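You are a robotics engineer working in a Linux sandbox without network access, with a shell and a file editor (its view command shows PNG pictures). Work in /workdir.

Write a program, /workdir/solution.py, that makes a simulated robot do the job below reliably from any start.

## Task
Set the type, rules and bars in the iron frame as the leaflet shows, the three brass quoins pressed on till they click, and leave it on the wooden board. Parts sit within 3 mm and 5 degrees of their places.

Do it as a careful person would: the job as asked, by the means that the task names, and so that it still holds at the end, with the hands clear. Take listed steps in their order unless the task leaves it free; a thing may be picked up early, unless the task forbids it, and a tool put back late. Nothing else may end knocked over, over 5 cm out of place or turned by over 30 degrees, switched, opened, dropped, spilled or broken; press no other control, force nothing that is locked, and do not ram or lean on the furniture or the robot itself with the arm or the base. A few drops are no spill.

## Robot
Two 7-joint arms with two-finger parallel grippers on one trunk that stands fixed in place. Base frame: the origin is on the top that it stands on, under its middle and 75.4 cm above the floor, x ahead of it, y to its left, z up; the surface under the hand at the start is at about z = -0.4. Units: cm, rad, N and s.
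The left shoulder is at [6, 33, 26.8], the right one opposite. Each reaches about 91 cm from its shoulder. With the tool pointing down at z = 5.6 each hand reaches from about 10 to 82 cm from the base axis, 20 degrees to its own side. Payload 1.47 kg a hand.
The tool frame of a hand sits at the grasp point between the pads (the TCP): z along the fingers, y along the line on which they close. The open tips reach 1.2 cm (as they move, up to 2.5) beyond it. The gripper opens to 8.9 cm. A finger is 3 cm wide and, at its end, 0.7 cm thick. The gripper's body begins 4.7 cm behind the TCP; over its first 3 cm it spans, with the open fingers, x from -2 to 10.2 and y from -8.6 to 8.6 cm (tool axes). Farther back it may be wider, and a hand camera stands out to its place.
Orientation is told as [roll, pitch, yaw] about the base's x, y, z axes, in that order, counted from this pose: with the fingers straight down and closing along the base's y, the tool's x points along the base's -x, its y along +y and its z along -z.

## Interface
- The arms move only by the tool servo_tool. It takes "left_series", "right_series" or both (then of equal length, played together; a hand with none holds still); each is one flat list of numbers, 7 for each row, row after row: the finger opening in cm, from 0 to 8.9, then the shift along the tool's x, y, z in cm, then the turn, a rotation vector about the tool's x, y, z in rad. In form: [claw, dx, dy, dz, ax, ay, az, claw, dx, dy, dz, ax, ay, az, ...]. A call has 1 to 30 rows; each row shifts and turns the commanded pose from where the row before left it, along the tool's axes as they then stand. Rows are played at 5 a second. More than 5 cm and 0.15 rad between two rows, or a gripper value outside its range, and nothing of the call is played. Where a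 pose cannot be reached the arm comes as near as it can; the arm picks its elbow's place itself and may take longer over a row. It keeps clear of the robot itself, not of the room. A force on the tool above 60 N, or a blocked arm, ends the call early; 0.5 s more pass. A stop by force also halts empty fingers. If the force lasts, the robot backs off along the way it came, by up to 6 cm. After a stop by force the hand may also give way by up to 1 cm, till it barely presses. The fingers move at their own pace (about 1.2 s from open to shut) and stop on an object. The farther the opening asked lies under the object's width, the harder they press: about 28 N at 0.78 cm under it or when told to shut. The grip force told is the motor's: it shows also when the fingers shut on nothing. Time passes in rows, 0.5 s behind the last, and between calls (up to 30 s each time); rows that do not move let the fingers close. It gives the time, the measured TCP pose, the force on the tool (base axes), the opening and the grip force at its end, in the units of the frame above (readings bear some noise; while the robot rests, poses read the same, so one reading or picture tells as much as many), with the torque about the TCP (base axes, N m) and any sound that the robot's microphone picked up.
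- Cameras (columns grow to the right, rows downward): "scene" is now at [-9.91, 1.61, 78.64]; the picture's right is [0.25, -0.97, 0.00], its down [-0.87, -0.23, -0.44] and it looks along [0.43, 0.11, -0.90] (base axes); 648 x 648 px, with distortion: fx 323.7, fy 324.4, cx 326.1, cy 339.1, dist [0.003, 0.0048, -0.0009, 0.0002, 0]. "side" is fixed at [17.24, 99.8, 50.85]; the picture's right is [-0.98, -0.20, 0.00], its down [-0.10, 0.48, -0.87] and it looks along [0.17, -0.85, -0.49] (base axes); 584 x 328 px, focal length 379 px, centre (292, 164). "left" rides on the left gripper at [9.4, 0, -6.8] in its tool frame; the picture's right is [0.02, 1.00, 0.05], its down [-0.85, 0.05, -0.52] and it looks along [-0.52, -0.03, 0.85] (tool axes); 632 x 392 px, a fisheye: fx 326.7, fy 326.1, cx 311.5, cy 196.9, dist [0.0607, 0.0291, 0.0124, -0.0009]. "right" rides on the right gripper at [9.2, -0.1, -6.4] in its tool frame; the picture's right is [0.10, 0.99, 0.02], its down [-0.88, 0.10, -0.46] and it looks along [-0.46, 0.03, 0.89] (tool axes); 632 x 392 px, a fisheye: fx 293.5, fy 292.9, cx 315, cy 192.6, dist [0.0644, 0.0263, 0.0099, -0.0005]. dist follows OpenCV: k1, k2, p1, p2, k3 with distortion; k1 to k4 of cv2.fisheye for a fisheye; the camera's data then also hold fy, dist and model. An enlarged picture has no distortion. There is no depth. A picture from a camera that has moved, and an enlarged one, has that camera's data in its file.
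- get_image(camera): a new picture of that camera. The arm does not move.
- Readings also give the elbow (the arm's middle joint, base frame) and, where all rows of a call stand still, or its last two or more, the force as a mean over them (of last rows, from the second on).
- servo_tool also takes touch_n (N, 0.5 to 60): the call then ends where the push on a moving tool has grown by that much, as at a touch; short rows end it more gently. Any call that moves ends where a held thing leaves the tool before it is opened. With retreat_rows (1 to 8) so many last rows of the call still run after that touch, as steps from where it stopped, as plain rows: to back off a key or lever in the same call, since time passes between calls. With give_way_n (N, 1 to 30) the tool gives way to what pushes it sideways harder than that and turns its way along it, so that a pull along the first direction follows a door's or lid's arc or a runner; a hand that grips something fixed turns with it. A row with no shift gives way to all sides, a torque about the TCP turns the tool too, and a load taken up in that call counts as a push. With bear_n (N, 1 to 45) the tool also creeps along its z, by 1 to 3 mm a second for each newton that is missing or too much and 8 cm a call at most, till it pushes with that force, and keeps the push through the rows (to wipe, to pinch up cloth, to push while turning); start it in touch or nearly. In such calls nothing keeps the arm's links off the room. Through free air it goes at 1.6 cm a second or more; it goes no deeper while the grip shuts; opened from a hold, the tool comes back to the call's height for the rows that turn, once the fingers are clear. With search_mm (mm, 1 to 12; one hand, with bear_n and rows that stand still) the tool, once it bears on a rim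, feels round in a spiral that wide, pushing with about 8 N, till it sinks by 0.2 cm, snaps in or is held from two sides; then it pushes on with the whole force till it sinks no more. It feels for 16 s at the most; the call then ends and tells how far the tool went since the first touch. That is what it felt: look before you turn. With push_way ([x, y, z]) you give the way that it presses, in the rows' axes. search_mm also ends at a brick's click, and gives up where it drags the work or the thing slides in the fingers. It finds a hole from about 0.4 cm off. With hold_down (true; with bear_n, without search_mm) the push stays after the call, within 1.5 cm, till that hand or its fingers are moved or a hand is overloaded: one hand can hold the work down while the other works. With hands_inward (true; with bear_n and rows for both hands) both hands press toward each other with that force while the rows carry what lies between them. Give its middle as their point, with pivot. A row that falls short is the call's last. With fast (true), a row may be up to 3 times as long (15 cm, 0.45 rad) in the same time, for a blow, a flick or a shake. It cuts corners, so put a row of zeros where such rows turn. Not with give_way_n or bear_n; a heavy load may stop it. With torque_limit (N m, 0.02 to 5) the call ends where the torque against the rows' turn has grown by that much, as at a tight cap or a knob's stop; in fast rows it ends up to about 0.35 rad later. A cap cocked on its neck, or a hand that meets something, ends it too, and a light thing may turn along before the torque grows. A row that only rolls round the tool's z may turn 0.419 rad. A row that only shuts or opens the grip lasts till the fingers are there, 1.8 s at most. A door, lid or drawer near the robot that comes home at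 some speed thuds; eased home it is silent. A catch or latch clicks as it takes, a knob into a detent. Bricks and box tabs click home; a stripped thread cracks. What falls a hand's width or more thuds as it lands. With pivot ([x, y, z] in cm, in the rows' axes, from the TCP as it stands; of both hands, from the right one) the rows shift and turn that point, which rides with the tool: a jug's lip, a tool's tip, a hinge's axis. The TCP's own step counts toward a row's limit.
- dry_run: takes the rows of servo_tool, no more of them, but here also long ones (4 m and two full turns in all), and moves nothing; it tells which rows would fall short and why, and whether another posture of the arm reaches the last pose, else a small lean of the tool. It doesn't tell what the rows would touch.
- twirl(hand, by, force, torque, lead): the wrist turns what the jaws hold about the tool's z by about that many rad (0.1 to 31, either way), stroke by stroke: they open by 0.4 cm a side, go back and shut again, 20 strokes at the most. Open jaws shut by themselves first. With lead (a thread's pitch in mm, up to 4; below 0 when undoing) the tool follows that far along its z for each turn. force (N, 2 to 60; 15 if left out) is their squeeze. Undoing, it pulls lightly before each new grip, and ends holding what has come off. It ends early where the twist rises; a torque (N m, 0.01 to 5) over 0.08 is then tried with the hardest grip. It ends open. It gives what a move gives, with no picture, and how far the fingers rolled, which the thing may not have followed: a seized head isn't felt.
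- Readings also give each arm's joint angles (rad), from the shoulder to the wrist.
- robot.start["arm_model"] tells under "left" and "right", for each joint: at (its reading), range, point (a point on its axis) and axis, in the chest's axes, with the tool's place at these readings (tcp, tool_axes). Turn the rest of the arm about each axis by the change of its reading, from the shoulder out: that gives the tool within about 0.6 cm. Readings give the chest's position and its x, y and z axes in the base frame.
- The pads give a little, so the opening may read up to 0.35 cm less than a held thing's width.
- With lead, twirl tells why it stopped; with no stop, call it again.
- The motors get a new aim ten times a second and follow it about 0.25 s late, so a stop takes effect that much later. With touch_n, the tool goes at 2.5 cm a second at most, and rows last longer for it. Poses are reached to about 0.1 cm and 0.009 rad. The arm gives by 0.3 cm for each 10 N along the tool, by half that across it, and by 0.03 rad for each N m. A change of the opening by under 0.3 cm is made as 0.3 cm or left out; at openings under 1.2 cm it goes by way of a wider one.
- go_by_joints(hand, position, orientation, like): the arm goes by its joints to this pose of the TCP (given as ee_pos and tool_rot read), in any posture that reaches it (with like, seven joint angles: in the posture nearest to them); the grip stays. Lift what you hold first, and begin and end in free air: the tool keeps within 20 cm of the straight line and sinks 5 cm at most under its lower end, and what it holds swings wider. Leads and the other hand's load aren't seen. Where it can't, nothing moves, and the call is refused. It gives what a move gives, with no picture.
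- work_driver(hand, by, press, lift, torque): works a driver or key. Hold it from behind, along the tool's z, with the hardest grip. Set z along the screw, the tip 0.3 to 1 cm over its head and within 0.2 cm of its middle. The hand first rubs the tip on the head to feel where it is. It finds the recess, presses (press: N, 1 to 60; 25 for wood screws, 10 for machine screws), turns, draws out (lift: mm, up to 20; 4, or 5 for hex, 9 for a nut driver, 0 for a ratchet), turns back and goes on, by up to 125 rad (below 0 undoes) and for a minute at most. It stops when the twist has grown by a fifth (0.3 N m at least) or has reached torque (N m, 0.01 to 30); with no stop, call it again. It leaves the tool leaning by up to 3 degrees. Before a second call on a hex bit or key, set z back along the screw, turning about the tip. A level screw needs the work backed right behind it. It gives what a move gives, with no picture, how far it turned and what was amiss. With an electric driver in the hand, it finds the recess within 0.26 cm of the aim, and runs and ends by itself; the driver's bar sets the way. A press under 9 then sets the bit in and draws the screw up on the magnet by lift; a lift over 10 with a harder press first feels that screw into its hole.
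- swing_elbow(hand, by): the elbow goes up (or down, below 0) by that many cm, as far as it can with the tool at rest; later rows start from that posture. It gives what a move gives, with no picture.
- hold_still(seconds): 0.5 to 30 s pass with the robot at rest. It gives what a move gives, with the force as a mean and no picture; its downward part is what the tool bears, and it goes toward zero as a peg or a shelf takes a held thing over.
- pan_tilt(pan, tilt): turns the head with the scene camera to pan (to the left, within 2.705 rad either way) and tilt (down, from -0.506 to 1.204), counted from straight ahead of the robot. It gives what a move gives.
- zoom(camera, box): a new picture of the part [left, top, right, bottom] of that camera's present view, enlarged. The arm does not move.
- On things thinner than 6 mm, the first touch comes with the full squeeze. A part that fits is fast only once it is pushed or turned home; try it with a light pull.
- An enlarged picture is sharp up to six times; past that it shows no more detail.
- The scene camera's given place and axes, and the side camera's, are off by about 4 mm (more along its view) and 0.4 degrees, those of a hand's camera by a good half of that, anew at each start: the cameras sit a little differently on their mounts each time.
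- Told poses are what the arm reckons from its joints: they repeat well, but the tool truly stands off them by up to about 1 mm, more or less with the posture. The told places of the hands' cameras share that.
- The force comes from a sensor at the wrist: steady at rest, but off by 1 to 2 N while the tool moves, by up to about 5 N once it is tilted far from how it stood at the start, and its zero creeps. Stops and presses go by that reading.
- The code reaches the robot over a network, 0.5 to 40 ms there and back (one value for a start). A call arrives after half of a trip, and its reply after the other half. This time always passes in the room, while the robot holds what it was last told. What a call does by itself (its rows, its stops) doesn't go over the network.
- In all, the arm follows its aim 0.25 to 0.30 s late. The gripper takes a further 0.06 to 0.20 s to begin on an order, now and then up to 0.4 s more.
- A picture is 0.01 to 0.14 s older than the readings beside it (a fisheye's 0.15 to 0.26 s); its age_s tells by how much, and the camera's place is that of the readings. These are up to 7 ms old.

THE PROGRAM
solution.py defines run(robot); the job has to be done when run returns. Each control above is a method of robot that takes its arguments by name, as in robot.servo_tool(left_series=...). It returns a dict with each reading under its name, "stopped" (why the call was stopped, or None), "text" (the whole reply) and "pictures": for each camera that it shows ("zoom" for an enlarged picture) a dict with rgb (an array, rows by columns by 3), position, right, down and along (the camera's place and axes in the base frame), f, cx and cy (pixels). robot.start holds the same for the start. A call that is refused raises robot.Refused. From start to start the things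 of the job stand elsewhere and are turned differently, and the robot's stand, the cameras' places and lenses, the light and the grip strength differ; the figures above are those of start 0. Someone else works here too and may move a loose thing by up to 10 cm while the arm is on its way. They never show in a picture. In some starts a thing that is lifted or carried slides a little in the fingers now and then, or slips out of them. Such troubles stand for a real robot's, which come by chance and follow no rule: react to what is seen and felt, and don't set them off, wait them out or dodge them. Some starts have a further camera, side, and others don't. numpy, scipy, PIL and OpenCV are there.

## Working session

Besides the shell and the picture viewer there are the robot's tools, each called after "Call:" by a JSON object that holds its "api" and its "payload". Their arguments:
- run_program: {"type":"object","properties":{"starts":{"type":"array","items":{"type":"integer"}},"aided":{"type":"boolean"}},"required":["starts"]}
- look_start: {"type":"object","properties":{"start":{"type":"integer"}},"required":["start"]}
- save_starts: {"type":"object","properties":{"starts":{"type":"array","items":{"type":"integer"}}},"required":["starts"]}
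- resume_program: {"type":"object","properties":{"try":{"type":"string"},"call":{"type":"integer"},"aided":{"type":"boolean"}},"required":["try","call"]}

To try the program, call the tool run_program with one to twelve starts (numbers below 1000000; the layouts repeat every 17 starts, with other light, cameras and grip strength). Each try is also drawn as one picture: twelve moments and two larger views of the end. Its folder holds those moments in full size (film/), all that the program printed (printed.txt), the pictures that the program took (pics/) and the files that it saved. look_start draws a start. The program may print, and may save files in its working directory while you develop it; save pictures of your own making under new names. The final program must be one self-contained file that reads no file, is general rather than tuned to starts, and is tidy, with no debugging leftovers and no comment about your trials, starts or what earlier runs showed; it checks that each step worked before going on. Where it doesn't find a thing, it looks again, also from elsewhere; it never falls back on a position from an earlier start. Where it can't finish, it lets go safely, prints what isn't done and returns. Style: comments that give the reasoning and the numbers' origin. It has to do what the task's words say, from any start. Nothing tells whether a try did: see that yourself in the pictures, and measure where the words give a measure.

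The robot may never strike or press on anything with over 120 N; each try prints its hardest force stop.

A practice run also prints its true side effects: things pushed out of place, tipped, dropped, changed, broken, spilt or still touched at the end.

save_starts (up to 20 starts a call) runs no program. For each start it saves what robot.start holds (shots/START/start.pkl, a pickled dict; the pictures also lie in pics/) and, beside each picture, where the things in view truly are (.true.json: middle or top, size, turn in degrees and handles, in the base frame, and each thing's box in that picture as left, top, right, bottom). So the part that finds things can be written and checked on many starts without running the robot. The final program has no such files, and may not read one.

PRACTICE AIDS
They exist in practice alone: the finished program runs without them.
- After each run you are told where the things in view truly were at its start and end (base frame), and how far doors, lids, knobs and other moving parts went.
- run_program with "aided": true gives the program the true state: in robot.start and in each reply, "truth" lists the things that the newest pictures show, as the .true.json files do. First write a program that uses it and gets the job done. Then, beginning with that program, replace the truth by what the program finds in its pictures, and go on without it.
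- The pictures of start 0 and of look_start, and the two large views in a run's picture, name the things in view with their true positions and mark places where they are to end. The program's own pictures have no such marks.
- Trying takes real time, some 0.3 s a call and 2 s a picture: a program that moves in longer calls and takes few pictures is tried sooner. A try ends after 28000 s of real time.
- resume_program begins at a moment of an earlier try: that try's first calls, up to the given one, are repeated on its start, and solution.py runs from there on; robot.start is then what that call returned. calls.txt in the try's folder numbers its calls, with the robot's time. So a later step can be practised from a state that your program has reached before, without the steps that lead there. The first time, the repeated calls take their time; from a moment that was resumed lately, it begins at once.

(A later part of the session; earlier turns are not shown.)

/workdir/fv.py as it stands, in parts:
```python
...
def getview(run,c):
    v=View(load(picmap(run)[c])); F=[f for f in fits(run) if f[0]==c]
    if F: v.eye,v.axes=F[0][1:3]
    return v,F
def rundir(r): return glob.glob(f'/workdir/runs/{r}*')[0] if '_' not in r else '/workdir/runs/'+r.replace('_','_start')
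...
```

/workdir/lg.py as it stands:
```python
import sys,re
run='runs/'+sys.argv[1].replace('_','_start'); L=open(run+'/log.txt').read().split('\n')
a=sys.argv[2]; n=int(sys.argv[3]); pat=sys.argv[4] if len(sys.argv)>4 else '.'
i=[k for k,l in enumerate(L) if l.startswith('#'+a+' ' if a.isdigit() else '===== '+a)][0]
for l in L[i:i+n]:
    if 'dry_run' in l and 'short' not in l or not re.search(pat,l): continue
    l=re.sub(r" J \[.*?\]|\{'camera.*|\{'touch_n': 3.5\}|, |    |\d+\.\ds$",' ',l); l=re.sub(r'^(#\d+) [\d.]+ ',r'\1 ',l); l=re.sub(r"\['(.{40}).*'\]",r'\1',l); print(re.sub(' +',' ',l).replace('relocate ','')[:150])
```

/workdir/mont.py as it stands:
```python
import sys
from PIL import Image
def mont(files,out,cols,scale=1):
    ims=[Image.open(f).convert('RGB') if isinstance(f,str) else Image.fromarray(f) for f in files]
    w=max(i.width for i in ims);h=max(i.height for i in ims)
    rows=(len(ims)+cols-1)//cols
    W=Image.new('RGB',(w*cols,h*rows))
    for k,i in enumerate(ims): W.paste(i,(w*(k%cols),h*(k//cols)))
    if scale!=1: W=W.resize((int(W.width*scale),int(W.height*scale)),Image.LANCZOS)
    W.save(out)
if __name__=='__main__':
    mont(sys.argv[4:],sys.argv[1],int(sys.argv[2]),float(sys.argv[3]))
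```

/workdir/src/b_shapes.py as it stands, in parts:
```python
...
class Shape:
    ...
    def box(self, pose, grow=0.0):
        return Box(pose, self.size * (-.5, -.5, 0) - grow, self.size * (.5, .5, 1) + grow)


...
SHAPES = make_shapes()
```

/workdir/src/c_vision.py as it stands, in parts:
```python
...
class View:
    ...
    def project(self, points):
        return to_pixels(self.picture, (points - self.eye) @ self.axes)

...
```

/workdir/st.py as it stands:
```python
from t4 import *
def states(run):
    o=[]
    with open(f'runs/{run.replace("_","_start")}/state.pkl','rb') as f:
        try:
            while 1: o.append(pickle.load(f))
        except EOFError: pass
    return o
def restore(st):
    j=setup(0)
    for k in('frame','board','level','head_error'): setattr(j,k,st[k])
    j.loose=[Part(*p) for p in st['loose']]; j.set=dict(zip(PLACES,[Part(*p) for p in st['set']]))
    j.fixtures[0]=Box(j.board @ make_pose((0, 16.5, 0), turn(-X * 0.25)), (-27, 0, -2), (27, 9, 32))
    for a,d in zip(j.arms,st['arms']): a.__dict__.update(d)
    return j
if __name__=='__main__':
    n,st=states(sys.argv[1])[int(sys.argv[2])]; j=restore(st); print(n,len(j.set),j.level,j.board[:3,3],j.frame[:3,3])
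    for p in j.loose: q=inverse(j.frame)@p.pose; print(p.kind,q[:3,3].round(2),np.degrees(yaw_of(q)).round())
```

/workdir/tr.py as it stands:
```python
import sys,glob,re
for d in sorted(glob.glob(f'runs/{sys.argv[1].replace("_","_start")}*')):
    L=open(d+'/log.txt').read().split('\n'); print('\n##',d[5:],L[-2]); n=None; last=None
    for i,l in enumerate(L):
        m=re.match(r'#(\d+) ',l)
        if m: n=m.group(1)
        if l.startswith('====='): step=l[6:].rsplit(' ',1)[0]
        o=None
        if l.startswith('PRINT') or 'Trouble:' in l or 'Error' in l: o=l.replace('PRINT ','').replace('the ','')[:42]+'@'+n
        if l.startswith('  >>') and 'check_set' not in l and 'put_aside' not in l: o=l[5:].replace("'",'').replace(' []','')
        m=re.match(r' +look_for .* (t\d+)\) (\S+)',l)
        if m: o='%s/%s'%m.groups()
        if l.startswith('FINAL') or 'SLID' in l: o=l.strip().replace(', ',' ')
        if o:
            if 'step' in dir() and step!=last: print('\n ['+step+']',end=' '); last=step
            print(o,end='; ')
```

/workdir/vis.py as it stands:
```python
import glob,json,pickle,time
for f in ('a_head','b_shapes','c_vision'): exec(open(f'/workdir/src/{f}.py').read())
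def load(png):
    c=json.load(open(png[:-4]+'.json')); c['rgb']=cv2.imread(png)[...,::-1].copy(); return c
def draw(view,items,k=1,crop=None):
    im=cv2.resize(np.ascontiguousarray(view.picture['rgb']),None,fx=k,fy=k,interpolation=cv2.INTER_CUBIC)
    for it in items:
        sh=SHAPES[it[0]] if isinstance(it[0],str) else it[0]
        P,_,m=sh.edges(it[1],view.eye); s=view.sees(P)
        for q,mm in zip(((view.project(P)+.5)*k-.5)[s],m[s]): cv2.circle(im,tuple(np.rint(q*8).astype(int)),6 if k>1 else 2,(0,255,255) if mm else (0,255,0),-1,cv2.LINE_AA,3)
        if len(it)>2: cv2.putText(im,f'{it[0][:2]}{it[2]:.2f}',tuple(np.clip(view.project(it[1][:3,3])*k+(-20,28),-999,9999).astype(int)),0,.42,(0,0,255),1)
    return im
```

Call:
{"api": "run_program", "payload": {"starts": [153,154,156,159,160,162,164,165,166,168]}}

```text
start 153: the program ran to its end; ended at 3174 s after 1521 calls; force stops 0; side effects: none; picture: runs/023_start153/film.png
truly, at the start (base frame, cm): iron frame middle [30.3, 12.7, 1.5], turned -98.0 degrees; wooden board top [32.2, 12.4, -0.4], turned -98.0 degrees; wooden rule middle [36.5, -11.3, 1.7], turned -103.0 degrees; star ornament middle [36.1, 34.3, 1.7], turned -2.0 degrees; wood letter n middle [43.3, 48.3, 1.7], turned -86.0 degrees; wood letter e middle [35.2, 39.1, 1.7], turned 103.0 degrees; wood letter p middle [37.2, 48.3, 1.7], turned -109.0 degrees; wood letter o middle [40.3, 27.1, 1.7], turned -92.0 degrees; star ornament middle [28.9, 35.6, 1.7], turned 64.0 degrees; wooden rule middle [34.4, -8.6, 1.7], turned 75.0 degrees; wood letter o middle [43.1, 38.1, 1.7], turned 131.0 degrees; wood letter i middle [26.1, 29.7, 1.7], turned -98.0 degrees; wood letter d middle [46.6, 15.9, 1.7], turned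 82.0 degrees; wood letter u middle [12.0, 41.9, 0.8], turned -104.0 degrees; wood letter t middle [45.5, 22.3, 1.7], turned 42.0 degrees; wood letter s middle [28.6, 42.1, 1.7], turned -95.0 degrees
truly, at the end (base frame, cm): iron frame middle [30.3, 12.7, 1.5], turned -98.0 degrees; wooden board top [32.2, 12.4, -0.4], turned -98.0 degrees; wooden rule middle [27.2, 14.8, 2.2], turned -98.0 degrees; star ornament middle [35.6, 20.7, 2.2], turned 82.0 degrees; wood letter n middle [35.2, 18.1, 2.2], turned -98.0 degrees; wood letter e middle [34.8, 15.2, 2.2], turned -98.0 degrees; wood letter p middle [34.5, 12.5, 2.2], turned -98.0 degrees; wood letter o middle [34.1, 9.5, 2.2], turned -98.0 degrees; star ornament middle [33.7, 6.9, 2.2], turned 82.0 degrees; wooden rule middle [32.2, 14.2, 2.2], turned 82.0 degrees; wood letter o middle [30.5, 20.9, 2.2], turned 82.0 degrees; wood letter i middle [30.2, 18.6, 2.2], turned -98.0 degrees; wood letter d middle [29.9, 16.3, 2.2], turned -98.0 degrees; wood letter u middle [29.5, 13.3, 2.2], turned -98.0 degrees; wood letter t middle [29.2, 10.5, 2.2], turned -98.0 degrees; wood letter s middle [28.8, 7.8, 2.2], turned -98.0 degrees
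set 19

start 154: the program ran to its end; ended at 1097 s after 724 calls; force stops 0; side effects: none; picture: runs/023_start154/film.png
truly, at the start (base frame, cm): iron frame middle [27.2, -17.5, 0.9], turned -91.0 degrees; wooden board top [29.1, -17.5, -1.0], turned -91.0 degrees; wooden rule middle [37.3, -37.1, 1.0], turned 83.0 degrees; star ornament middle [35.3, 0.6, 1.0], turned -30.0 degrees; wood letter n middle [38.0, 8.9, 1.0], turned -166.0 degrees; wood letter e middle [3.0, 17.1, 0.2], turned -134.0 degrees; wood letter p middle [28.8, 11.6, 1.0], turned 16.0 degrees; wood letter o middle [41.6, -4.3, 1.0], turned -39.0 degrees; star ornament middle [21.3, 4.6, 1.0], turned -54.0 degrees; wooden rule middle [34.3, -39.2, 1.0], turned 89.0 degrees; wood letter o middle [38.4, 15.2, 1.0], turned 150.0 degrees; wood letter i middle [21.3, -1.6, 1.0], turned -91.0 degrees; wood letter d middle [28.8, -1.7, 1.0], turned -91.0 degrees; wood letter u middle [11.1, 9.3, 0.2], turned 12.0 degrees; wood letter t middle [26.5, 16.8, 1.0], turned -79.0 degrees; wood letter s middle [40.2, -10.3, 1.0], turned 98.0 degrees
truly, at the end (base frame, cm): iron frame middle [27.2, -17.5, 0.9], turned -91.0 degrees; wooden board top [29.1, -17.5, -1.0], turned -91.0 degrees; wooden rule middle [33.9, -15.9, 1.5], turned 89.0 degrees; star ornament middle [31.5, -8.9, 1.5], turned -91.0 degrees; wood letter n middle [31.4, -11.6, 1.5], turned 89.0 degrees; wood letter e middle [31.4, -14.5, 1.5], turned -91.0 degrees; wood letter p middle [31.4, -17.2, 1.5], turned -91.0 degrees; wood letter o middle [31.3, -20.2, 1.5], turned -91.0 degrees; star ornament middle [31.3, -22.8, 1.5], turned -91.0 degrees; wooden rule middle [28.9, -15.8, 1.5], turned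 -91.0 degrees; wood letter o middle [26.5, -9.4, 1.5], turned 89.0 degrees; wood letter i middle [26.4, -11.7, 1.5], turned -91.0 degrees; wood letter d middle [26.4, -13.9, 1.5], turned -91.0 degrees; wood letter u middle [26.4, -17.0, 1.5], turned -91.0 degrees; wood letter t middle [26.3, -19.9, 1.5], turned -91.0 degrees; wood letter s middle [26.3, -22.5, 1.5], turned 89.0 degrees
set 20

start 156: the program ran to its end; ended at 1041 s after 710 calls; force stops 0; side effects: none; picture: runs/023_start156/film.png
truly, at the start (base frame, cm): iron frame middle [27.5, 2.7, 1.8], turned -86.0 degrees; wooden board top [29.5, 2.9, 0.0], turned -86.0 degrees; wooden rule middle [38.8, -19.7, 2.0], turned 104.0 degrees; star ornament middle [28.2, 26.6, 2.0], turned -49.0 degrees; wood letter n middle [35.7, 38.0, 2.0], turned -96.0 degrees; wood letter e middle [35.5, 25.5, 2.0], turned 47.0 degrees; wood letter p middle [41.4, 14.7, 2.0], turned 95.0 degrees; wood letter o middle [17.8, 35.6, 2.0], turned 21.0 degrees; star ornament middle [20.0, 26.2, 2.0], turned -96.0 degrees; wooden rule middle [35.4, -20.1, 2.0], turned 99.0 degrees; wood letter o middle [35.9, 19.3, 2.0], turned 6.0 degrees; wood letter i middle [20.1, 18.3, 2.0], turned -86.0 degrees; wood letter d middle [28.0, 18.8, 2.0], turned -86.0 degrees; wood letter u middle [32.4, 31.4, 2.0], turned -169.0 degrees; wood letter t middle [19.3, 30.7, 2.0], turned 101.0 degrees; wood letter s middle [42.2, 6.3, 2.0], turned 76.0 degrees
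truly, at the end (base frame, cm): iron frame middle [27.5, 2.8, 1.8], turned -86.0 degrees; wooden board top [29.5, 2.9, 0.0], turned -86.0 degrees; wooden rule middle [24.1, 4.2, 2.5], turned 94.0 degrees; star ornament middle [32.0, -2.3, 2.5], turned -86.0 degrees; wood letter n middle [31.3, 9.0, 2.5], turned -86.0 degrees; wood letter e middle [31.5, 6.1, 2.5], turned -86.0 degrees; wood letter p middle [31.7, 3.4, 2.5], turned -86.0 degrees; wood letter o middle [26.2, 10.8, 2.5], turned -86.0 degrees; star ornament middle [31.1, 11.7, 2.5], turned -86.0 degrees; wooden rule middle [29.1, 4.5, 2.5], turned 94.0 degrees; wood letter o middle [31.8, 0.4, 2.5], turned -86.0 degrees; wood letter i middle [26.3, 8.5, 2.5], turned -86.0 degrees; wood letter d middle [26.5, 6.3, 2.5], turned -86.0 degrees; wood letter u middle [26.7, 3.2, 2.5], turned -86.0 degrees; wood letter t middle [26.8, 0.3, 2.5], turned -86.0 degrees; wood letter s middle [27.0, -2.3, 2.5], turned 94.0 degrees
set 20

start 159: the program ran to its end; ended at 1027 s after 677 calls; force stops 0; side effects: none; picture: runs/023_start159/film.png
truly, at the start (base frame, cm): iron frame middle [25.7, 10.7, 1.6], turned -105.0 degrees; wooden board top [27.6, 10.2, -0.3], turned -105.0 degrees; wooden rule middle [31.4, -10.1, 1.7], turned 76.0 degrees; star ornament middle [39.6, 15.6, 1.7], turned 178.0 degrees; wood letter n middle [43.3, 38.2, 1.7], turned -116.0 degrees; wood letter e middle [14.4, 42.6, 0.9], turned 0.0 degrees; wood letter p middle [34.1, 33.8, 1.7], turned 45.0 degrees; wood letter o middle [39.1, 21.7, 1.7], turned 133.0 degrees; star ornament middle [25.0, 32.8, 1.7], turned 75.0 degrees; wooden rule middle [27.8, -11.4, 1.7], turned 75.0 degrees; wood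 letter o middle [40.0, 8.8, 1.7], turned -163.0 degrees; wood letter i middle [23.4, 27.1, 1.7], turned -105.0 degrees; wood letter d middle [31.0, 25.0, 1.7], turned -105.0 degrees; wood letter u middle [27.3, 45.7, 1.7], turned 70.0 degrees; wood letter t middle [40.8, 27.4, 1.7], turned 53.0 degrees; wood letter s middle [37.1, 39.8, 1.7], turned 77.0 degrees
truly, at the end (base frame, cm): iron frame middle [25.7, 10.7, 1.6], turned -105.0 degrees; wooden board top [27.6, 10.2, -0.3], turned -105.0 degrees; wooden rule middle [27.8, 11.9, 2.2], turned 75.0 degrees; star ornament middle [32.0, 18.0, 2.2], turned -105.0 degrees; wood letter n middle [31.3, 15.4, 2.2], turned -105.0 degrees; wood letter e middle [30.5, 12.6, 2.2], turned -105.0 degrees; wood letter p middle [29.8, 10.0, 2.2], turned -105.0 degrees; wood letter o middle [27.0, 18.8, 2.2], turned -105.0 degrees; star ornament middle [28.4, 4.5, 2.2], turned 75.0 degrees; wooden rule middle [22.9, 13.2, 2.2], turned 75.0 degrees; wood letter o middle [29.1, 7.1, 2.2], turned -105.0 degrees; wood letter i middle [26.4, 16.5, 2.2], turned -105.0 degrees; wood letter d middle [25.8, 14.4, 2.2], turned -105.0 degrees; wood letter u middle [25.0, 11.4, 2.2], turned -105.0 degrees; wood letter t middle [24.3, 8.6, 2.2], turned -105.0 degrees; wood letter s middle [23.6, 6.0, 2.2], turned 75.0 degrees
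set 20

start 160: the program ran to its end; ended at 1054 s after 701 calls; force stops 0; side effects: none; picture: runs/023_start160/film.png
truly, at the start (base frame, cm): iron frame middle [28.5, 4.7, 1.2], turned -91.0 degrees; wooden board top [30.5, 4.7, -0.7], turned -91.0 degrees; wooden rule middle [39.5, -17.9, 1.4], turned 89.0 degrees; star ornament middle [29.1, 26.0, 1.4], turned 97.0 degrees; wood letter n middle [37.6, 32.4, 1.4], turned -178.0 degrees; wood letter e middle [43.5, 4.6, 1.4], turned 173.0 degrees; wood letter p middle [43.7, 16.1, 1.4], turned 80.0 degrees; wood letter o middle [39.0, 19.7, 1.4], turned 95.0 degrees; star ornament middle [20.6, 27.4, 1.4], turned 76.0 degrees; wooden rule middle [35.7, -16.7, 1.4], turned 89.0 degrees; wood letter o middle [21.2, 38.8, 1.4], turned 33.0 degrees; wood letter i middle [22.4, 20.4, 1.4], turned -91.0 degrees; wood letter d middle [30.3, 20.2, 1.4], turned -91.0 degrees; wood letter u middle [39.3, 39.4, 1.4], turned -178.0 degrees; wood letter t middle [39.9, 25.8, 1.4], turned -98.0 degrees; wood letter s middle [21.0, 32.4, 1.4], turned -117.0 degrees
truly, at the end (base frame, cm): iron frame middle [28.5, 4.8, 1.2], turned -91.0 degrees; wooden board top [30.5, 4.7, -0.7], turned -91.0 degrees; wooden rule middle [25.2, 6.5, 1.9], turned 89.0 degrees; star ornament middle [32.9, 13.3, 1.9], turned 89.0 degrees; wood letter n middle [32.8, 10.6, 1.9], turned 89.0 degrees; wood letter e middle [32.8, 7.7, 1.9], turned -91.0 degrees; wood letter p middle [32.7, 5.0, 1.9], turned -91.0 degrees; wood letter o middle [32.6, 2.0, 1.9], turned 89.0 degrees; star ornament middle [32.6, -0.6, 1.9], turned 89.0 degrees; wooden rule middle [30.2, 6.4, 1.9], turned 89.0 degrees; wood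 letter o middle [27.9, 12.9, 1.9], turned -91.0 degrees; wood letter i middle [27.8, 10.6, 1.9], turned -91.0 degrees; wood letter d middle [27.8, 8.3, 1.9], turned -91.0 degrees; wood letter u middle [27.7, 5.3, 1.9], turned -91.0 degrees; wood letter t middle [27.6, 2.4, 1.9], turned -91.0 degrees; wood letter s middle [27.6, -0.3, 1.9], turned -91.0 degrees
set 20

start 162: the program ran to its end; ended at 1059 s after 695 calls; force stops 0; side effects: none; picture: runs/023_start162/film.png
truly, at the start (base frame, cm): iron frame middle [27.1, 2.2, 1.3], turned -91.0 degrees; wooden board top [29.1, 2.1, -0.5], turned -91.0 degrees; wooden rule middle [38.9, -21.3, 1.5], turned -81.0 degrees; star ornament middle [29.5, 24.7, 1.5], turned 150.0 degrees; wood letter n middle [39.3, 6.5, 1.5], turned -105.0 degrees; wood letter e middle [28.4, 32.1, 1.5], turned 82.0 degrees; wood letter p middle [38.5, 30.8, 1.5], turned 113.0 degrees; wood letter o middle [36.6, 19.8, 1.5], turned 161.0 degrees; star ornament middle [20.3, 25.4, 1.5], turned -82.0 degrees; wooden rule middle [34.8, -19.6, 1.5], turned 94.0 degrees; wood letter o middle [35.8, 36.9, 1.5], turned -23.0 degrees; wood letter i middle [21.1, 18.5, 1.5], turned -91.0 degrees; wood letter d middle [40.4, 13.0, 1.5], turned -80.0 degrees; wood letter u middle [19.4, 38.2, 1.5], turned -79.0 degrees; wood letter t middle [41.0, 17.5, 1.5], turned 71.0 degrees; wood letter s middle [20.4, 31.5, 1.5], turned 82.0 degrees
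truly, at the end (base frame, cm): iron frame middle [27.2, 2.2, 1.3], turned -91.0 degrees; wooden board top [29.1, 2.1, -0.5], turned -91.0 degrees; wooden rule middle [23.8, 3.9, 2.0], turned -91.0 degrees; star ornament middle [31.2, -3.2, 2.0], turned 89.0 degrees; wood letter n middle [31.4, 8.1, 2.0], turned -91.0 degrees; wood letter e middle [31.4, 5.2, 2.0], turned -91.0 degrees; wood letter p middle [31.3, 2.5, 2.0], turned -91.0 degrees; wood letter o middle [31.3, -0.5, 2.0], turned 89.0 degrees; star ornament middle [31.5, 10.8, 2.0], turned -91.0 degrees; wooden rule middle [28.9, 3.8, 2.0], turned 89.0 degrees; wood letter o middle [26.5, 10.3, 2.0], turned -91.0 degrees; wood letter i middle [26.4, 8.0, 2.0], turned -91.0 degrees; wood letter d middle [26.4, 5.7, 2.0], turned -91.0 degrees; wood letter u middle [26.3, 2.7, 2.0], turned -91.0 degrees; wood letter t middle [26.3, -0.2, 2.0], turned -91.0 degrees; wood letter s middle [26.2, -2.8, 2.0], turned 89.0 degrees
set 20

start 164: the program ran to its end; ended at 1143 s after 754 calls; force stops 0; side effects: none; picture: runs/023_start164/film.png
truly, at the start (base frame, cm): iron frame middle [27.0, -1.8, 1.2], turned -93.0 degrees; wooden board top [29.0, -1.9, -0.7], turned -93.0 degrees; wooden rule middle [38.4, -22.5, 1.4], turned 90.0 degrees; star ornament middle [29.7, 20.1, 1.4], turned 60.0 degrees; wood letter n middle [37.1, 26.6, 1.4], turned 114.0 degrees; wood letter e middle [35.8, 20.3, 1.4], turned -9.0 degrees; wood letter p middle [41.0, 6.2, 1.4], turned -149.0 degrees; wood letter o middle [35.9, 13.7, 1.4], turned 115.0 degrees; star ornament middle [23.0, 21.4, 1.4], turned 114.0 degrees; wooden rule middle [32.4, -23.4, 1.4], turned 95.0 degrees; wood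 letter o middle [37.8, 33.3, 1.4], turned 130.0 degrees; wood letter i middle [21.7, 14.4, 1.4], turned -93.0 degrees; wood letter d middle [31.9, 31.6, 1.4], turned -169.0 degrees; wood letter u middle [22.0, 34.1, 1.4], turned -149.0 degrees; wood letter t middle [30.4, 24.8, 1.4], turned -28.0 degrees; wood letter s middle [21.8, 27.7, 1.4], turned 89.0 degrees
truly, at the end (base frame, cm): iron frame middle [27.1, -1.8, 1.2], turned -93.0 degrees; wooden board top [29.0, -1.9, -0.7], turned -93.0 degrees; wooden rule middle [23.8, 0.1, 1.9], turned 87.0 degrees; star ornament middle [31.7, 6.6, 1.9], turned 87.0 degrees; wood letter n middle [31.6, 3.9, 1.9], turned 87.0 degrees; wood letter e middle [31.4, 1.0, 1.9], turned -93.0 degrees; wood letter p middle [31.2, -1.6, 1.9], turned -93.0 degrees; wood letter o middle [31.1, -4.6, 1.9], turned 87.0 degrees; star ornament middle [30.9, -7.3, 1.9], turned 87.0 degrees; wooden rule middle [33.8, -0.5, 1.9], turned 87.0 degrees; wood letter o middle [26.7, 6.4, 1.9], turned 87.0 degrees; wood letter i middle [26.5, 4.1, 1.9], turned -93.0 degrees; wood letter d middle [26.4, 1.8, 1.9], turned -93.0 degrees; wood letter u middle [26.2, -1.2, 1.9], turned -93.0 degrees; wood letter t middle [26.1, -4.1, 1.9], turned -93.0 degrees; wood letter s middle [25.9, -6.8, 1.9], turned 87.0 degrees
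set 20

start 165: the program ran to its end; ended at 979 s after 668 calls; force stops 0; side effects: none; picture: runs/023_start165/film.png
truly, at the start (base frame, cm): iron frame middle [28.8, -4.5, 1.7], turned -89.0 degrees; wooden board top [30.8, -4.5, -0.2], turned -89.0 degrees; wooden rule middle [40.6, -23.9, 1.9], turned 89.0 degrees; star ornament middle [29.9, 16.7, 1.9], turned 102.0 degrees; wood letter n middle [43.6, 2.5, 1.9], turned -125.0 degrees; wood letter e middle [3.2, 22.0, 1.0], turned 150.0 degrees; wood letter p middle [22.8, 29.1, 1.9], turned 11.0 degrees; wood letter o middle [36.9, 12.1, 1.9], turned 176.0 degrees; star ornament middle [20.7, 19.2, 1.9], turned 107.0 degrees; wooden rule middle [37.3, -27.5, 1.9], turned -100.0 degrees; wood letter o middle [37.3, 27.3, 1.9], turned 25.0 degrees; wood letter i middle [22.1, 10.6, 1.9], turned -89.0 degrees; wood letter d middle [30.0, 10.8, 1.9], turned -89.0 degrees; wood letter u middle [37.2, 18.2, 1.9], turned -91.0 degrees; wood letter t middle [28.9, 30.0, 1.9], turned -144.0 degrees; wood letter s middle [29.8, 22.7, 1.9], turned 35.0 degrees
truly, at the end (base frame, cm): iron frame middle [28.8, -4.5, 1.7], turned -89.0 degrees; wooden board top [30.8, -4.5, -0.2], turned -89.0 degrees; wooden rule middle [35.5, -2.7, 2.4], turned 91.0 degrees; star ornament middle [32.8, 4.2, 2.4], turned 91.0 degrees; wood letter n middle [32.9, 1.5, 2.4], turned -89.0 degrees; wood letter e middle [32.9, -1.4, 2.4], turned -89.0 degrees; wood letter p middle [33.0, -4.1, 2.4], turned -89.0 degrees; wood letter o middle [33.1, -7.1, 2.4], turned 91.0 degrees; star ornament middle [33.1, -9.7, 2.4], turned 91.0 degrees; wooden rule middle [25.5, -2.9, 2.4], turned -89.0 degrees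; wood letter o middle [27.8, 3.6, 2.4], turned -89.0 degrees; wood letter i middle [27.9, 1.3, 2.4], turned -89.0 degrees; wood letter d middle [27.9, -1.0, 2.4], turned -89.0 degrees; wood letter u middle [28.0, -4.0, 2.4], turned -89.0 degrees; wood letter t middle [28.1, -6.9, 2.4], turned -89.0 degrees; wood letter s middle [28.1, -9.6, 2.4], turned 91.0 degrees
set 20

start 166: the program ran to its end; ended at 1058 s after 703 calls; force stops 0; side effects: none; picture: runs/023_start166/film.png
truly, at the start (base frame, cm): iron frame middle [28.0, -0.6, 0.9], turned -91.0 degrees; wooden board top [29.9, -0.6, -1.0], turned -91.0 degrees; wooden rule middle [38.8, -23.7, 1.0], turned 91.0 degrees; star ornament middle [27.8, 20.7, 1.0], turned 78.0 degrees; wood letter n middle [37.1, 14.6, 1.0], turned 85.0 degrees; wood letter e middle [27.8, 28.0, 1.0], turned 69.0 degrees; wood letter p middle [42.9, 5.8, 1.0], turned -160.0 degrees; wood letter o middle [19.9, 33.1, 1.0], turned 124.0 degrees; star ornament middle [9.8, 22.0, 0.2], turned -179.0 degrees; wooden rule middle [35.4, -23.5, 1.0], turned 88.0 degrees; wood letter o middle [38.4, 33.3, 1.0], turned -154.0 degrees; wood letter i middle [22.0, 14.8, 1.0], turned -91.0 degrees; wood letter d middle [29.6, 14.7, 1.0], turned -91.0 degrees; wood letter u middle [39.0, 25.4, 1.0], turned -163.0 degrees; wood letter t middle [42.3, 13.4, 1.0], turned 121.0 degrees; wood letter s middle [20.1, 27.3, 1.0], turned -75.0 degrees
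truly, at the end (base frame, cm): iron frame middle [28.0, -0.6, 0.9], turned -91.0 degrees; wooden board top [29.9, -0.6, -1.0], turned -91.0 degrees; wooden rule middle [24.7, 1.1, 1.5], turned 89.0 degrees; star ornament middle [32.2, 8.0, 1.5], turned 89.0 degrees; wood letter n middle [32.2, 5.3, 1.5], turned 89.0 degrees; wood letter e middle [32.2, 2.4, 1.5], turned -91.0 degrees; wood letter p middle [32.2, -0.2, 1.5], turned -91.0 degrees; wood letter o middle [32.1, -3.3, 1.5], turned 89.0 degrees; star ornament middle [32.1, -5.9, 1.5], turned -91.0 degrees; wooden rule middle [29.7, 1.1, 1.5], turned 89.0 degrees; wood letter o middle [27.2, 7.5, 1.5], turned 89.0 degrees; wood letter i middle [27.2, 5.2, 1.5], turned -91.0 degrees; wood letter d middle [27.2, 3.0, 1.5], turned -91.0 degrees; wood letter u middle [27.2, -0.1, 1.5], turned -91.0 degrees; wood letter t middle [27.1, -2.9, 1.5], turned -91.0 degrees; wood letter s middle [27.1, -5.6, 1.5], turned -91.0 degrees
set 20

start 168: the program ran to its end; ended at 1156 s after 755 calls; force stops 0; side effects: none; picture: runs/023_start168/film.png
truly, at the start (base frame, cm): iron frame middle [30.0, -6.3, 1.5], turned -93.0 degrees; wooden board top [32.0, -6.4, -0.3], turned -93.0 degrees; wooden rule middle [40.3, -29.3, 1.7], turned 89.0 degrees; star ornament middle [46.8, 2.2, 1.7], turned -30.0 degrees; wood letter n middle [38.8, 8.2, 1.7], turned 120.0 degrees; wood letter e middle [8.9, 20.3, 0.9], turned -120.0 degrees; wood letter p middle [25.5, 26.3, 1.7], turned 15.0 degrees; wood letter o middle [42.5, -11.1, 1.7], turned 97.0 degrees; star ornament middle [26.0, 16.4, 1.7], turned -72.0 degrees; wooden rule middle [36.4, -28.9, 1.7], turned -100.0 degrees;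 wood letter o middle [43.2, 27.0, 1.7], turned 170.0 degrees; wood letter i middle [24.4, 9.7, 1.7], turned -93.0 degrees; wood letter d middle [32.4, 9.3, 1.7], turned -93.0 degrees; wood letter u middle [41.6, 15.9, 1.7], turned 26.0 degrees; wood letter t middle [35.4, 27.7, 1.7], turned 45.0 degrees; wood letter s middle [31.9, 19.3, 1.7], turned -98.0 degrees
truly, at the end (base frame, cm): iron frame middle [30.1, -6.2, 1.5], turned -93.0 degrees; wooden board top [32.0, -6.4, -0.3], turned -93.0 degrees; wooden rule middle [26.8, -4.4, 2.2], turned 87.0 degrees; star ornament middle [34.7, 2.2, 2.2], turned -93.0 degrees; wood letter n middle [34.5, -0.5, 2.2], turned 87.0 degrees; wood letter e middle [34.4, -3.4, 2.2], turned -93.0 degrees; wood letter p middle [34.2, -6.1, 2.2], turned -93.0 degrees; wood letter o middle [34.1, -9.1, 2.2], turned 87.0 degrees; star ornament middle [33.9, -11.8, 2.2], turned -93.0 degrees; wooden rule middle [31.8, -4.7, 2.2], turned -93.0 degrees; wood letter o middle [29.7, 1.9, 2.2], turned 87.0 degrees; wood letter i middle [29.5, -0.4, 2.2], turned -93.0 degrees; wood letter d middle [29.4, -2.7, 2.2], turned -93.0 degrees; wood letter u middle [29.2, -5.7, 2.2], turned -93.0 degrees; wood letter t middle [29.1, -8.6, 2.2], turned -93.0 degrees; wood letter s middle [28.9, -11.2, 2.2], turned -93.0 degrees
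set 20
```

```bash
cd /workdir; python3 tr.py 023 | cut -c1-900
```

```text
## 023_start153 real 4633 cpu 907

 [rule] fingers did not close on rule's end@285; t0/0.66; t81/0.64; 
 [U] fingers met something on way down to U@493; t0/0.94; SLID U [-0.11  0.    0.51] 13.8; 
 [short bar] short bar is not where it was put@732; t0/0.85; 
 [quoin] SLID quoin [-0.22 -0.    0.27] 6.7; SLID quoin [-0.18  0.    0.22] 4.9; SLID quoin [-0.35 -0.    0.35] 5.0; quoin is not on its pin@850; t90/0.50; t90/0.54; t90/0.66; move_aside [quoin]; move_aside [quoin]; make_room [quoin]; drag_clear [quoin]; t90/0.52; t90/0.55; t90/0.70; move_aside [quoin]; move_aside [quoin]; make_room [quoin]; drag_clear [quoin]; t90/0.55; t90/0.59; t115/0.46; t168/0.54; move_aside [quoin]; move_aside [quoin]; make_room [quoin]; drag_clear [quoin]; t90/0.58; t90/0.55; t90/0.57; t22/0.55; move_aside [quoin]; move_aside [quoin]; make_room [quoin]; drag_clear [quoin]; t90/0.58; t90/0.53; t90/0.67; move_aside [quoin]; move_aside [quoin]; make_room [quoin]; drag_clear [quoin]; t90/0.54; t103/0.50; t90/0.61; move_aside [quoin]; move_aside [quoin]; make_room [quoin]; drag_clear [quoin]; t90/0.57; t108/0.51; t90/0.65; move_aside [quoin]; move_aside [quoin]; make_r
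## 023_start154 real 1821 cpu 157

 [rule] SLID rule [-0.3   0.    0.22] -12.9; rule does not come down to frame's floor@277; 
 [quoin] SLID quoin [-0.21 -0.    0.13] 5.7; FINAL 20 [[0.02 -0.01 0.11] [0.11 0.02 0.03] [0.02 -0.02 -0.02] [0.04 -0.02 -0.05] [0.06 0.01 -0.1]]; The forme is set and all three quoins have@724; 
## 023_start156 real 1771 cpu 173

 [star] star is not where it was@98; t0/1.04; 
 [O] SLID O [ 0.   -0.    0.43] -0.8; 
 [U] SLID U [-0.03  0.    0.42] -2.5; 
 [T] SLID T [-0.07 -0.    0.49] -3.4; 
 [quoin] FINAL 20 [[0.03 -0.02 0.2] [0.1 0.02 0.12] [0.02 -0.05 0.01] [0.01 0.02 0.04] [0.04 0.01 0.03]]; The forme is set and all three quoins have@710; 
## 023_start159 real 1689 cpu 121

 [quoin] FINAL 20 [[0.03 -0.01 0.12] [0.05 0.02 0.1] [-0.04 -0.07 -0.03] [0.02 -0.03 -0.02] [0.0 0.03 -0.02]]; The forme is set and all three quoins have@677; 
## 023_start160 real 1791 cpu 163

 [long bar] long bar is not where it was@499; t0/0.84; 
 [quoin] SLID quoin [-0.24 -0.    0.21] 4.7; SLID quoin [0.02 0.   0.08] 4.7; FINAL 20 [[0.05 -0.05 0.13] [0.05 0.01 0.05] [-0.01 -0.03 -0.08] [-0.0 -0.01 0.0] [0.05 0.01 -0.07]]; The forme is set and all three quoins have@701; 
## 023_start162 real 1823 cpu 185

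 [star] star is not where it was@97; t0/1.13; SLID star [-0.19 -0.    0.17] 1.0; 
 [quoin] FINAL 20 [[-0.0 -0.0 0.13] [0.05 0.05 0.05] [0.0 -0.05 -0.02] [0.02 -0.02 -0.02] [0.06 0.02 -0.03]]; The forme is set and all three quoins have@695; 
## 023_start164 real 1912 cpu 202

 [D] SLID D [-0.03 -0.    0.37] -0.3; 
 [S] S is not where it was@459; t0/1.06; SLID S [-0.08 -0.    0.3 ] -1.2; 
 [quoin] FINAL 20 [[0.01 0.01 0.17] [0.03 0.03 0.1] [0.0 -0.04 0.01] [0.01 0.0 0.03] [0.05 0.01 -0.05]]; The forme is set and all three quoins have@754; 
## 023_start165 real 1616 cpu 147

 [quoin] quoin is not where it was@556; t0/0.77; FINAL 20 [[0.03 0.02 0.2] [0.02 0.01 0.19] [0.04 -0.02 0.12] [0.02 -0.01 0.05] [0.03 -0.03 0.05]]; The forme is set and all three quoins have@668; 
## 023_start166 real 1795 cpu 189

 [P] P is not where it was@179; t0/1.09; 
 [U] SLID U [-0.06  0.    0.42] 0.4; 
 [quoin] FINAL 20 [[0.0 -0.02 0.14] [0.08 0.02 0.04] [0.02 -0.03 0.0] [0.03 -0.02 -0.05] [0.07 -0.01 -0.09]]; The forme is set and all three quoins have@703; 
## 023_start168 real 1922 cpu 207

 [long bar] SLID long bar [-1.05  0.   -0.11] 7.3; long bar is not where it was put@505; t6/0.82; 
 [quoin] quoin is not where it was@602; t0/0.85; FINAL 20 [[-0.03 0.0 0.07] [0.02 -0.02 0.06] [-0.01 -0.03 -0.0] [0.01 -0.02 -0.06] [0.06 0.02 -0.07]]; The forme is set and all three quoins have@755; 
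```

View /workdir/runs/023_start153/film.png

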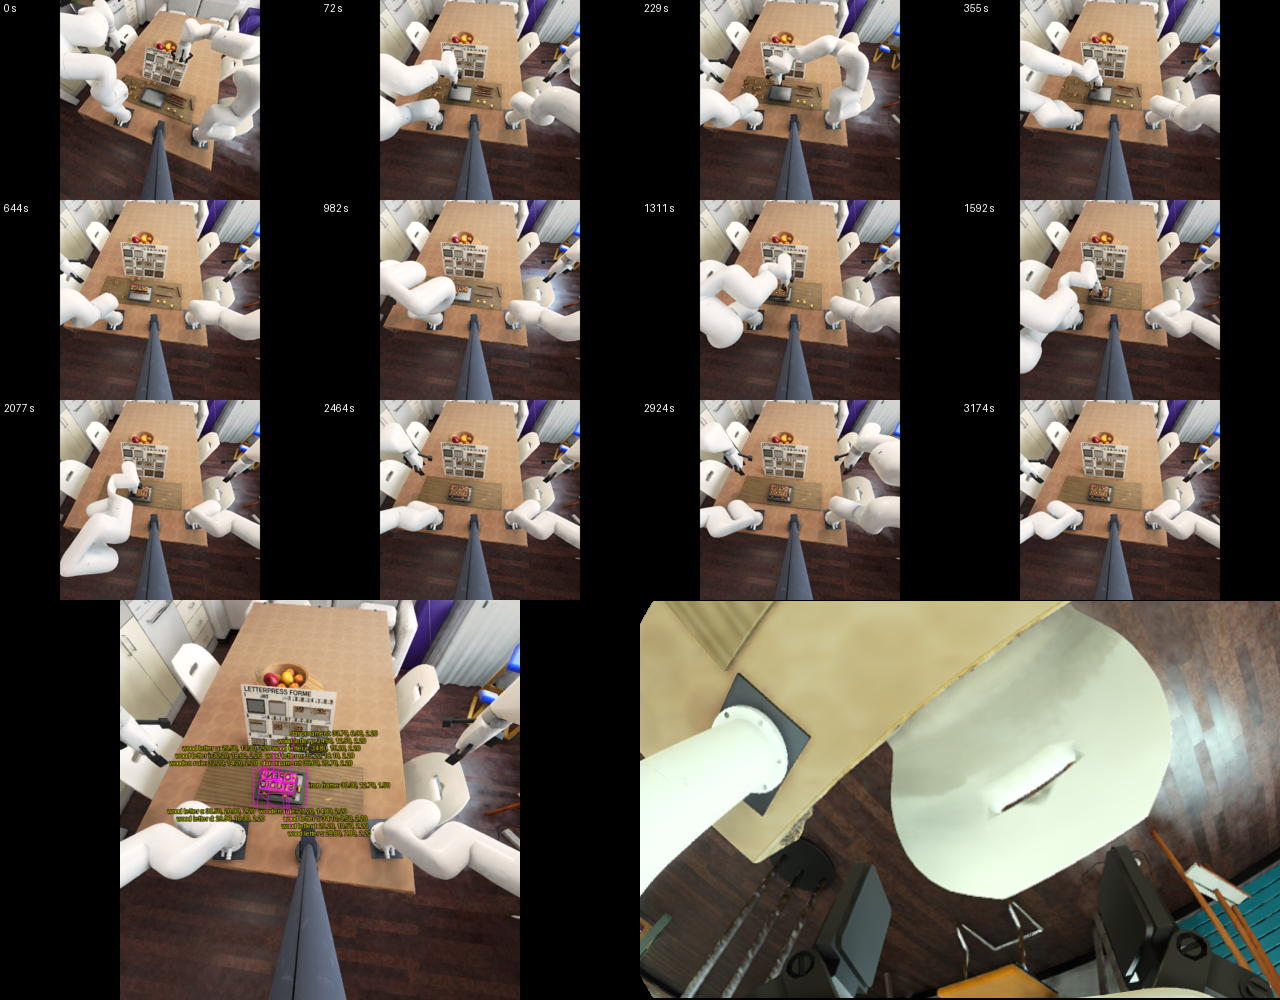

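```bash
cd /workdir && python3 lg.py 023_153 812 42 | cut -c1-170; grep -h -A4 "SLID quoin" runs/023*/log.txt | grep -v '^#' | head -30; grep -h "QUOIN" runs/023*/log.txt | tr -s ' ' | tr '\n' ';' | cut -c1-2500
```

```text
#812 R [20.49 -9.44 4.93] [0 0 -30] F [-0.3 -0.6 0.4] w 1.4 18.9 
#813 R [23.99 10.34 8.85] [0 0 -8] F [-0.6 -0.7 -0.5] w 1.4 19.0 
#814 get_image 
 INHAND 0.6 0.76
 SLID quoin [-0.18 0. 0.22] 4.9
 frame (30.31 12.66 0.53 y-97.5 t0) 0.79 d0.05 
 frame (30.31 12.66 0.53 y-97.5 t0) 0.79 d0.05 
#815 R [23.54 10.43 8.65] [0 -5 -7] F [-0.4 -0.4 -0.3] w 1.4 18.9 
#816 R [23.54 10.32 7.54] [0 -5 -7] F [-0.4 -0.4 -0.2] w 1.4 19.3 
#817 R [23.58 10.39 6.02] [0 -5 -8] F [0.7 0.1 0.2] w 1.36 19.4 ["stopped in row 10 (right hand): the force on the tool changed by as much as was aske
 QUOIN [0. 0. 0.] 0.39
#818 R [23.46 10.38 6.02] [0 -5 -8] F [-0.4 -0.5 0.1] w 1.96 0.1 
#819 R [23.51 10.37 9.55] [0 -5 -8] F [-0.4 -0.5 0.1] w 1.96 0.0 
#820 R [23.87 10.25 7.78] [0 0 -8] F [-0.5 -0.5 0.3] w 0.0 23.0 
#821 R [23.86 10.25 7.79] [0 0 -8] F [-0.5 -0.5 0.2] w 0.0 22.4 
#822 R [23.86 10.24 6.78] [0 0 -8] F [-0.6 -0.7 0.8] w 0.0 22.9 ["stopped in row 9 (right hand): the force on the tool changed by as much as was asked
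 PRESS 0.22
#823 R [23.88 10.29 6.78] [0 0 -8] F [-1.0 -1.9 4.8] w 0.0 22.8 
#824 R [23.88 10.32 6.75] [0 0 -8] F [-1.8 -3.2 10.7] w 0.0 22.5 
#825 R [23.88 10.35 6.73] [0 0 -8] F [-1.4 -3.2 14.0] w 0.0 22.1 
#826 R [23.88 10.28 6.66] [0 0 -8] F [-2.0 -2.5 15.6] w 0.0 21.5 ['heard: snap'] 
#827 R [23.86 10.28 6.73] [0 0 -8] F [-0.4 -0.5 0.2] w 0.0 22.8 
#828 R [23.84 10.38 7.77] [0 0 -8] F [-0.5 -0.5 0.2] w 0.0 22.4 
#829 R [23.85 10.36 9.75] [0 0 -8] F [-0.3 -0.6 0.2] w 0.0 22.5 
===== quoin 0
#830 R [23.86 10.35 14.04] [0 0 -8] F [-0.4 -0.7 0.0] w 0.0 22.9 
#831 R [23.84 10.37 14.03] [0 0 -8] F [-0.3 -0.7 0.2] w 0.0 22.8 
#832 R [23.92 10.33 14.07] [0 0 -7] F [-0.5 -0.6 0.1] w 0.0 23.2 {'hand': 'right' 'position': [23.876138128882708 10.343820919057851 14.0] 'like': [1.
 choose_grasp right h-30 tilt0 w1.4 o2.56 (16.94 -15.77 0.53 y0.0 t0) 
#835 R [16.79 -15.7 10.83] [0 0 -30] F [-0.5 -0.4 0.2] w 2.6 0.0 
#836 get_image 
 quoin (16.89 -15.70 0.53 y0.0 t0) 0.76 d0.09 
 choose_grasp right h-30 tilt0 w1.4 o2.56 (16.89 -15.70 0.53 y0.0 t0) 
#837 R [16.83 -15.67 7.9] [0 0 -30] F [-0.5 -0.6 0.2] w 2.6 0.1 
#838 get_image 
 quoin (16.88 -15.73 0.53 y0.0 t0) 0.78 d0.03 
 choose_grasp right h-30 tilt0 w1.4 o2.56 (16.88 -15.73 0.53 y0.0 t0) 
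#839 R [16.83 -15.68 4.91] [0 0 -30] F [-0.6 -0.6 0.1] w 2.6 0.0 
#840 R [16.82 -15.68 4.91] [0 0 -30] F [-0.3 -0.7 0.2] w 1.36 19.6 
#841 R [30.7 3.87 8.88] [0 0 -8] F [-0.4 -0.5 -0.3] w 1.36 19.7 
    SLID quoin [-0.22 -0.    0.27] 6.7
    relocate frame (30.28 12.71 0.53 y-97.3 t0) 0.73 d0.10 0.1s
    relocate frame (30.28 12.71 0.53 y-97.3 t0) 0.73 d0.10 0.1s
--
    SLID quoin [-0.18  0.    0.22] 4.9
    relocate frame (30.31 12.66 0.53 y-97.5 t0) 0.79 d0.05 0.1s
    relocate frame (30.31 12.66 0.53 y-97.5 t0) 0.79 d0.05 0.1s
--
    SLID quoin [-0.35 -0.    0.35] 5.0
    relocate frame (30.29 12.67 0.53 y-97.8 t0) 0.76 d0.02 0.1s
    relocate frame (30.29 12.67 0.53 y-97.8 t0) 0.76 d0.02 0.1s
--
    SLID quoin [-0.21 -0.    0.13] 5.7
    relocate frame (27.15 -17.49 -0.09 y-90.7 t0) 0.72 d0.07 0.1s
    relocate frame (27.15 -17.49 -0.09 y-90.7 t0) 0.72 d0.07 0.1s
--
    SLID quoin [-0.24 -0.    0.21] 4.7
    relocate frame (28.52 4.70 0.25 y-91.4 t0) 0.81 d0.05 0.1s
    relocate frame (28.52 4.70 0.25 y-91.4 t0) 0.81 d0.05 0.1s
--
    SLID quoin [0.02 0.   0.08] 4.7
    relocate frame (28.54 4.73 0.25 y-91.7 t0) 0.72 d0.04 0.1s
    relocate frame (28.54 4.73 0.25 y-91.7 t0) 0.72 d0.04 0.1s
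 QUOIN [0. 0. 0.] 0.39; QUOIN [0. 0. 0.] 0.39; QUOIN [0. 0. 0.] 0.42; QUOIN [0. 0. 0.] 0.02; QUOIN [0. 0. 0.] 0.03; QUOIN [0. 0. 0.] -0.01; QUOIN [0. 0. 0.] 0.13; QUOIN [0. 0. 0.] 0.1; QUOIN [0. 0. 0.] 0.13; QUOIN [0. 0. 0.] 0.1; QUOIN [0. 0. 0.] 0.14; QUOIN [0. 0. 0.] 0.12; QUOIN [0. 0. 0.] 0.11; QUOIN [0. 0. 0.] 0.36; QUOIN [0. 0. 0.] -0.08; QUOIN [0. 0. 0.] 0.16; QUOIN [0. 0. 0.] 0.13; QUOIN [0. 0. 0.] 0.12; QUOIN [0. 0. 0.] 0.13; QUOIN [0. 0. 0.] 0.11; QUOIN [0. 0. 0.] 0.13; QUOIN [0. 0. 0.] 0.1; QUOIN [0. 0. 0.] 0.13; QUOIN [0. 0. 0.] 0.13; QUOIN [0. 0. 0.] 0.13; QUOIN [0. 0. 0.] 0.1; QUOIN [0. 0. 0.] 0.1; QUOIN [0. 0. 0.] 0.11; QUOIN [0. 0. 0.] 0.11; QUOIN [0. 0. 0.] 0.12;
```

```bash
cd /workdir && python3 lg.py 023_153 842 18 | cut -c1-150; grep -n "get_image" runs/023_start153/log.txt | awk -F'[# ]' '$2>770 && $2<880 {printf "%s ",$2}'; python3 fv.py 023 153:842,153:-842,153:-860,153:-862 1 2
```

```text
#842 get_image 
 INHAND 0.68 0.8
 SLID quoin [-0.35 -0. 0.35] 5.0
 frame (30.29 12.67 0.53 y-97.8 t0) 0.76 d0.02 
 frame (30.29 12.67 0.53 y-97.8 t0) 0.76 d0.02 
#843 R [30.15 3.92 8.68] [0 -5 -8] F [-0.6 -0.3 -0.5] w 1.36 19.3 
#844 R [30.06 3.9 7.66] [0 -5 -8] F [-0.5 -0.6 -0.2] w 1.36 19.4 
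#845 R [30.03 3.95 6.13] [0 -5 -8] F [-0.8 -0.4 0.6] w 1.36 18.9 ["stopped in row 10 (right hand): the force on the tool changed by as much as was ask
 QUOIN [0. 0. 0.] 0.42
#846 R [30.03 3.95 6.13] [0 -5 -8] F [-0.5 -0.5 0.3] w 1.96 0.1 
#847 R [30.01 3.91 9.61] [0 -5 -8] F [-0.5 -0.5 0.0] w 1.96 0.1 
#848 R [30.73 3.86 7.81] [0 0 -8] F [-0.3 -0.4 0.3] w 0.0 23.2 
#849 R [30.72 3.85 7.81] [0 0 -8] F [-0.3 -0.5 0.3] w 0.0 22.7 
#850 R [30.68 3.87 6.14] [0 0 -8] F [-0.3 -0.5 0.3] w 0.0 22.7 
PRINT the quoin is not on its pin
===== quoin 1
#851 L [30.4 53.55 26.06] [0 0 130] F [-1.0 0.3 0.1] w 8.88 0.1 
#852 L [30.4 53.55 26.06] [0 0 130] F [-0.8 0.0 0.2] w 8.88 0.0 
775 780 782 786 808 810 814 836 838 842 863 878 Traceback (most recent call last):
  File "/workdir/fv.py", line 27, in <module>
    v,F=getview(run,abs(c)); ims.append(draw(v,[(f[3],f[5],f[6]) for f in F if c>0],k))
        ~~~~~~~^^^^^^^^^^^^
  File "/workdir/fv.py", line 19, in getview
    v=View(load(picmap(run)[c])); F=[f for f in fits(run) if f[0]==c]
                ~~~~~~~~~~~^^^
KeyError: 860
```

```bash
cd /workdir && cat > ih.py <<'EOF'
"""ih.py RUN start:call,...: crops of in-hand fits (expected | fitted)"""
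from fv import *
from drops import crop
ims=[]
for c in sys.argv[2].split(','):
    run=rundir(sys.argv[1]+'_'+c.split(':')[0]); v,F=getview(run,int(c.split(':')[1])); f=F[0]; v.blocks=[]
    r=int(sys.argv[3]); k=420/(2*r)
    for p in (f[4],f[5]):
        im=draw(v,[(f[3],p)],k); x,y=(v.project(SHAPES[f[3]].box(f[4]).middle)*k).astype(int); im=cv2.copyMakeBorder(im,300,300,300,300,0); ims.append(im[y+90:y+510,x+90:x+510])
mont(ims,'v/a.png',4)
EOF
grep -B1 INHAND runs/023_start159/log.txt | tail -2; python3 ih.py 023 153:842,153:814 55
```

```text
#644 get_image {'camera': 'right'} 
    INHAND 0.73 0.76
```

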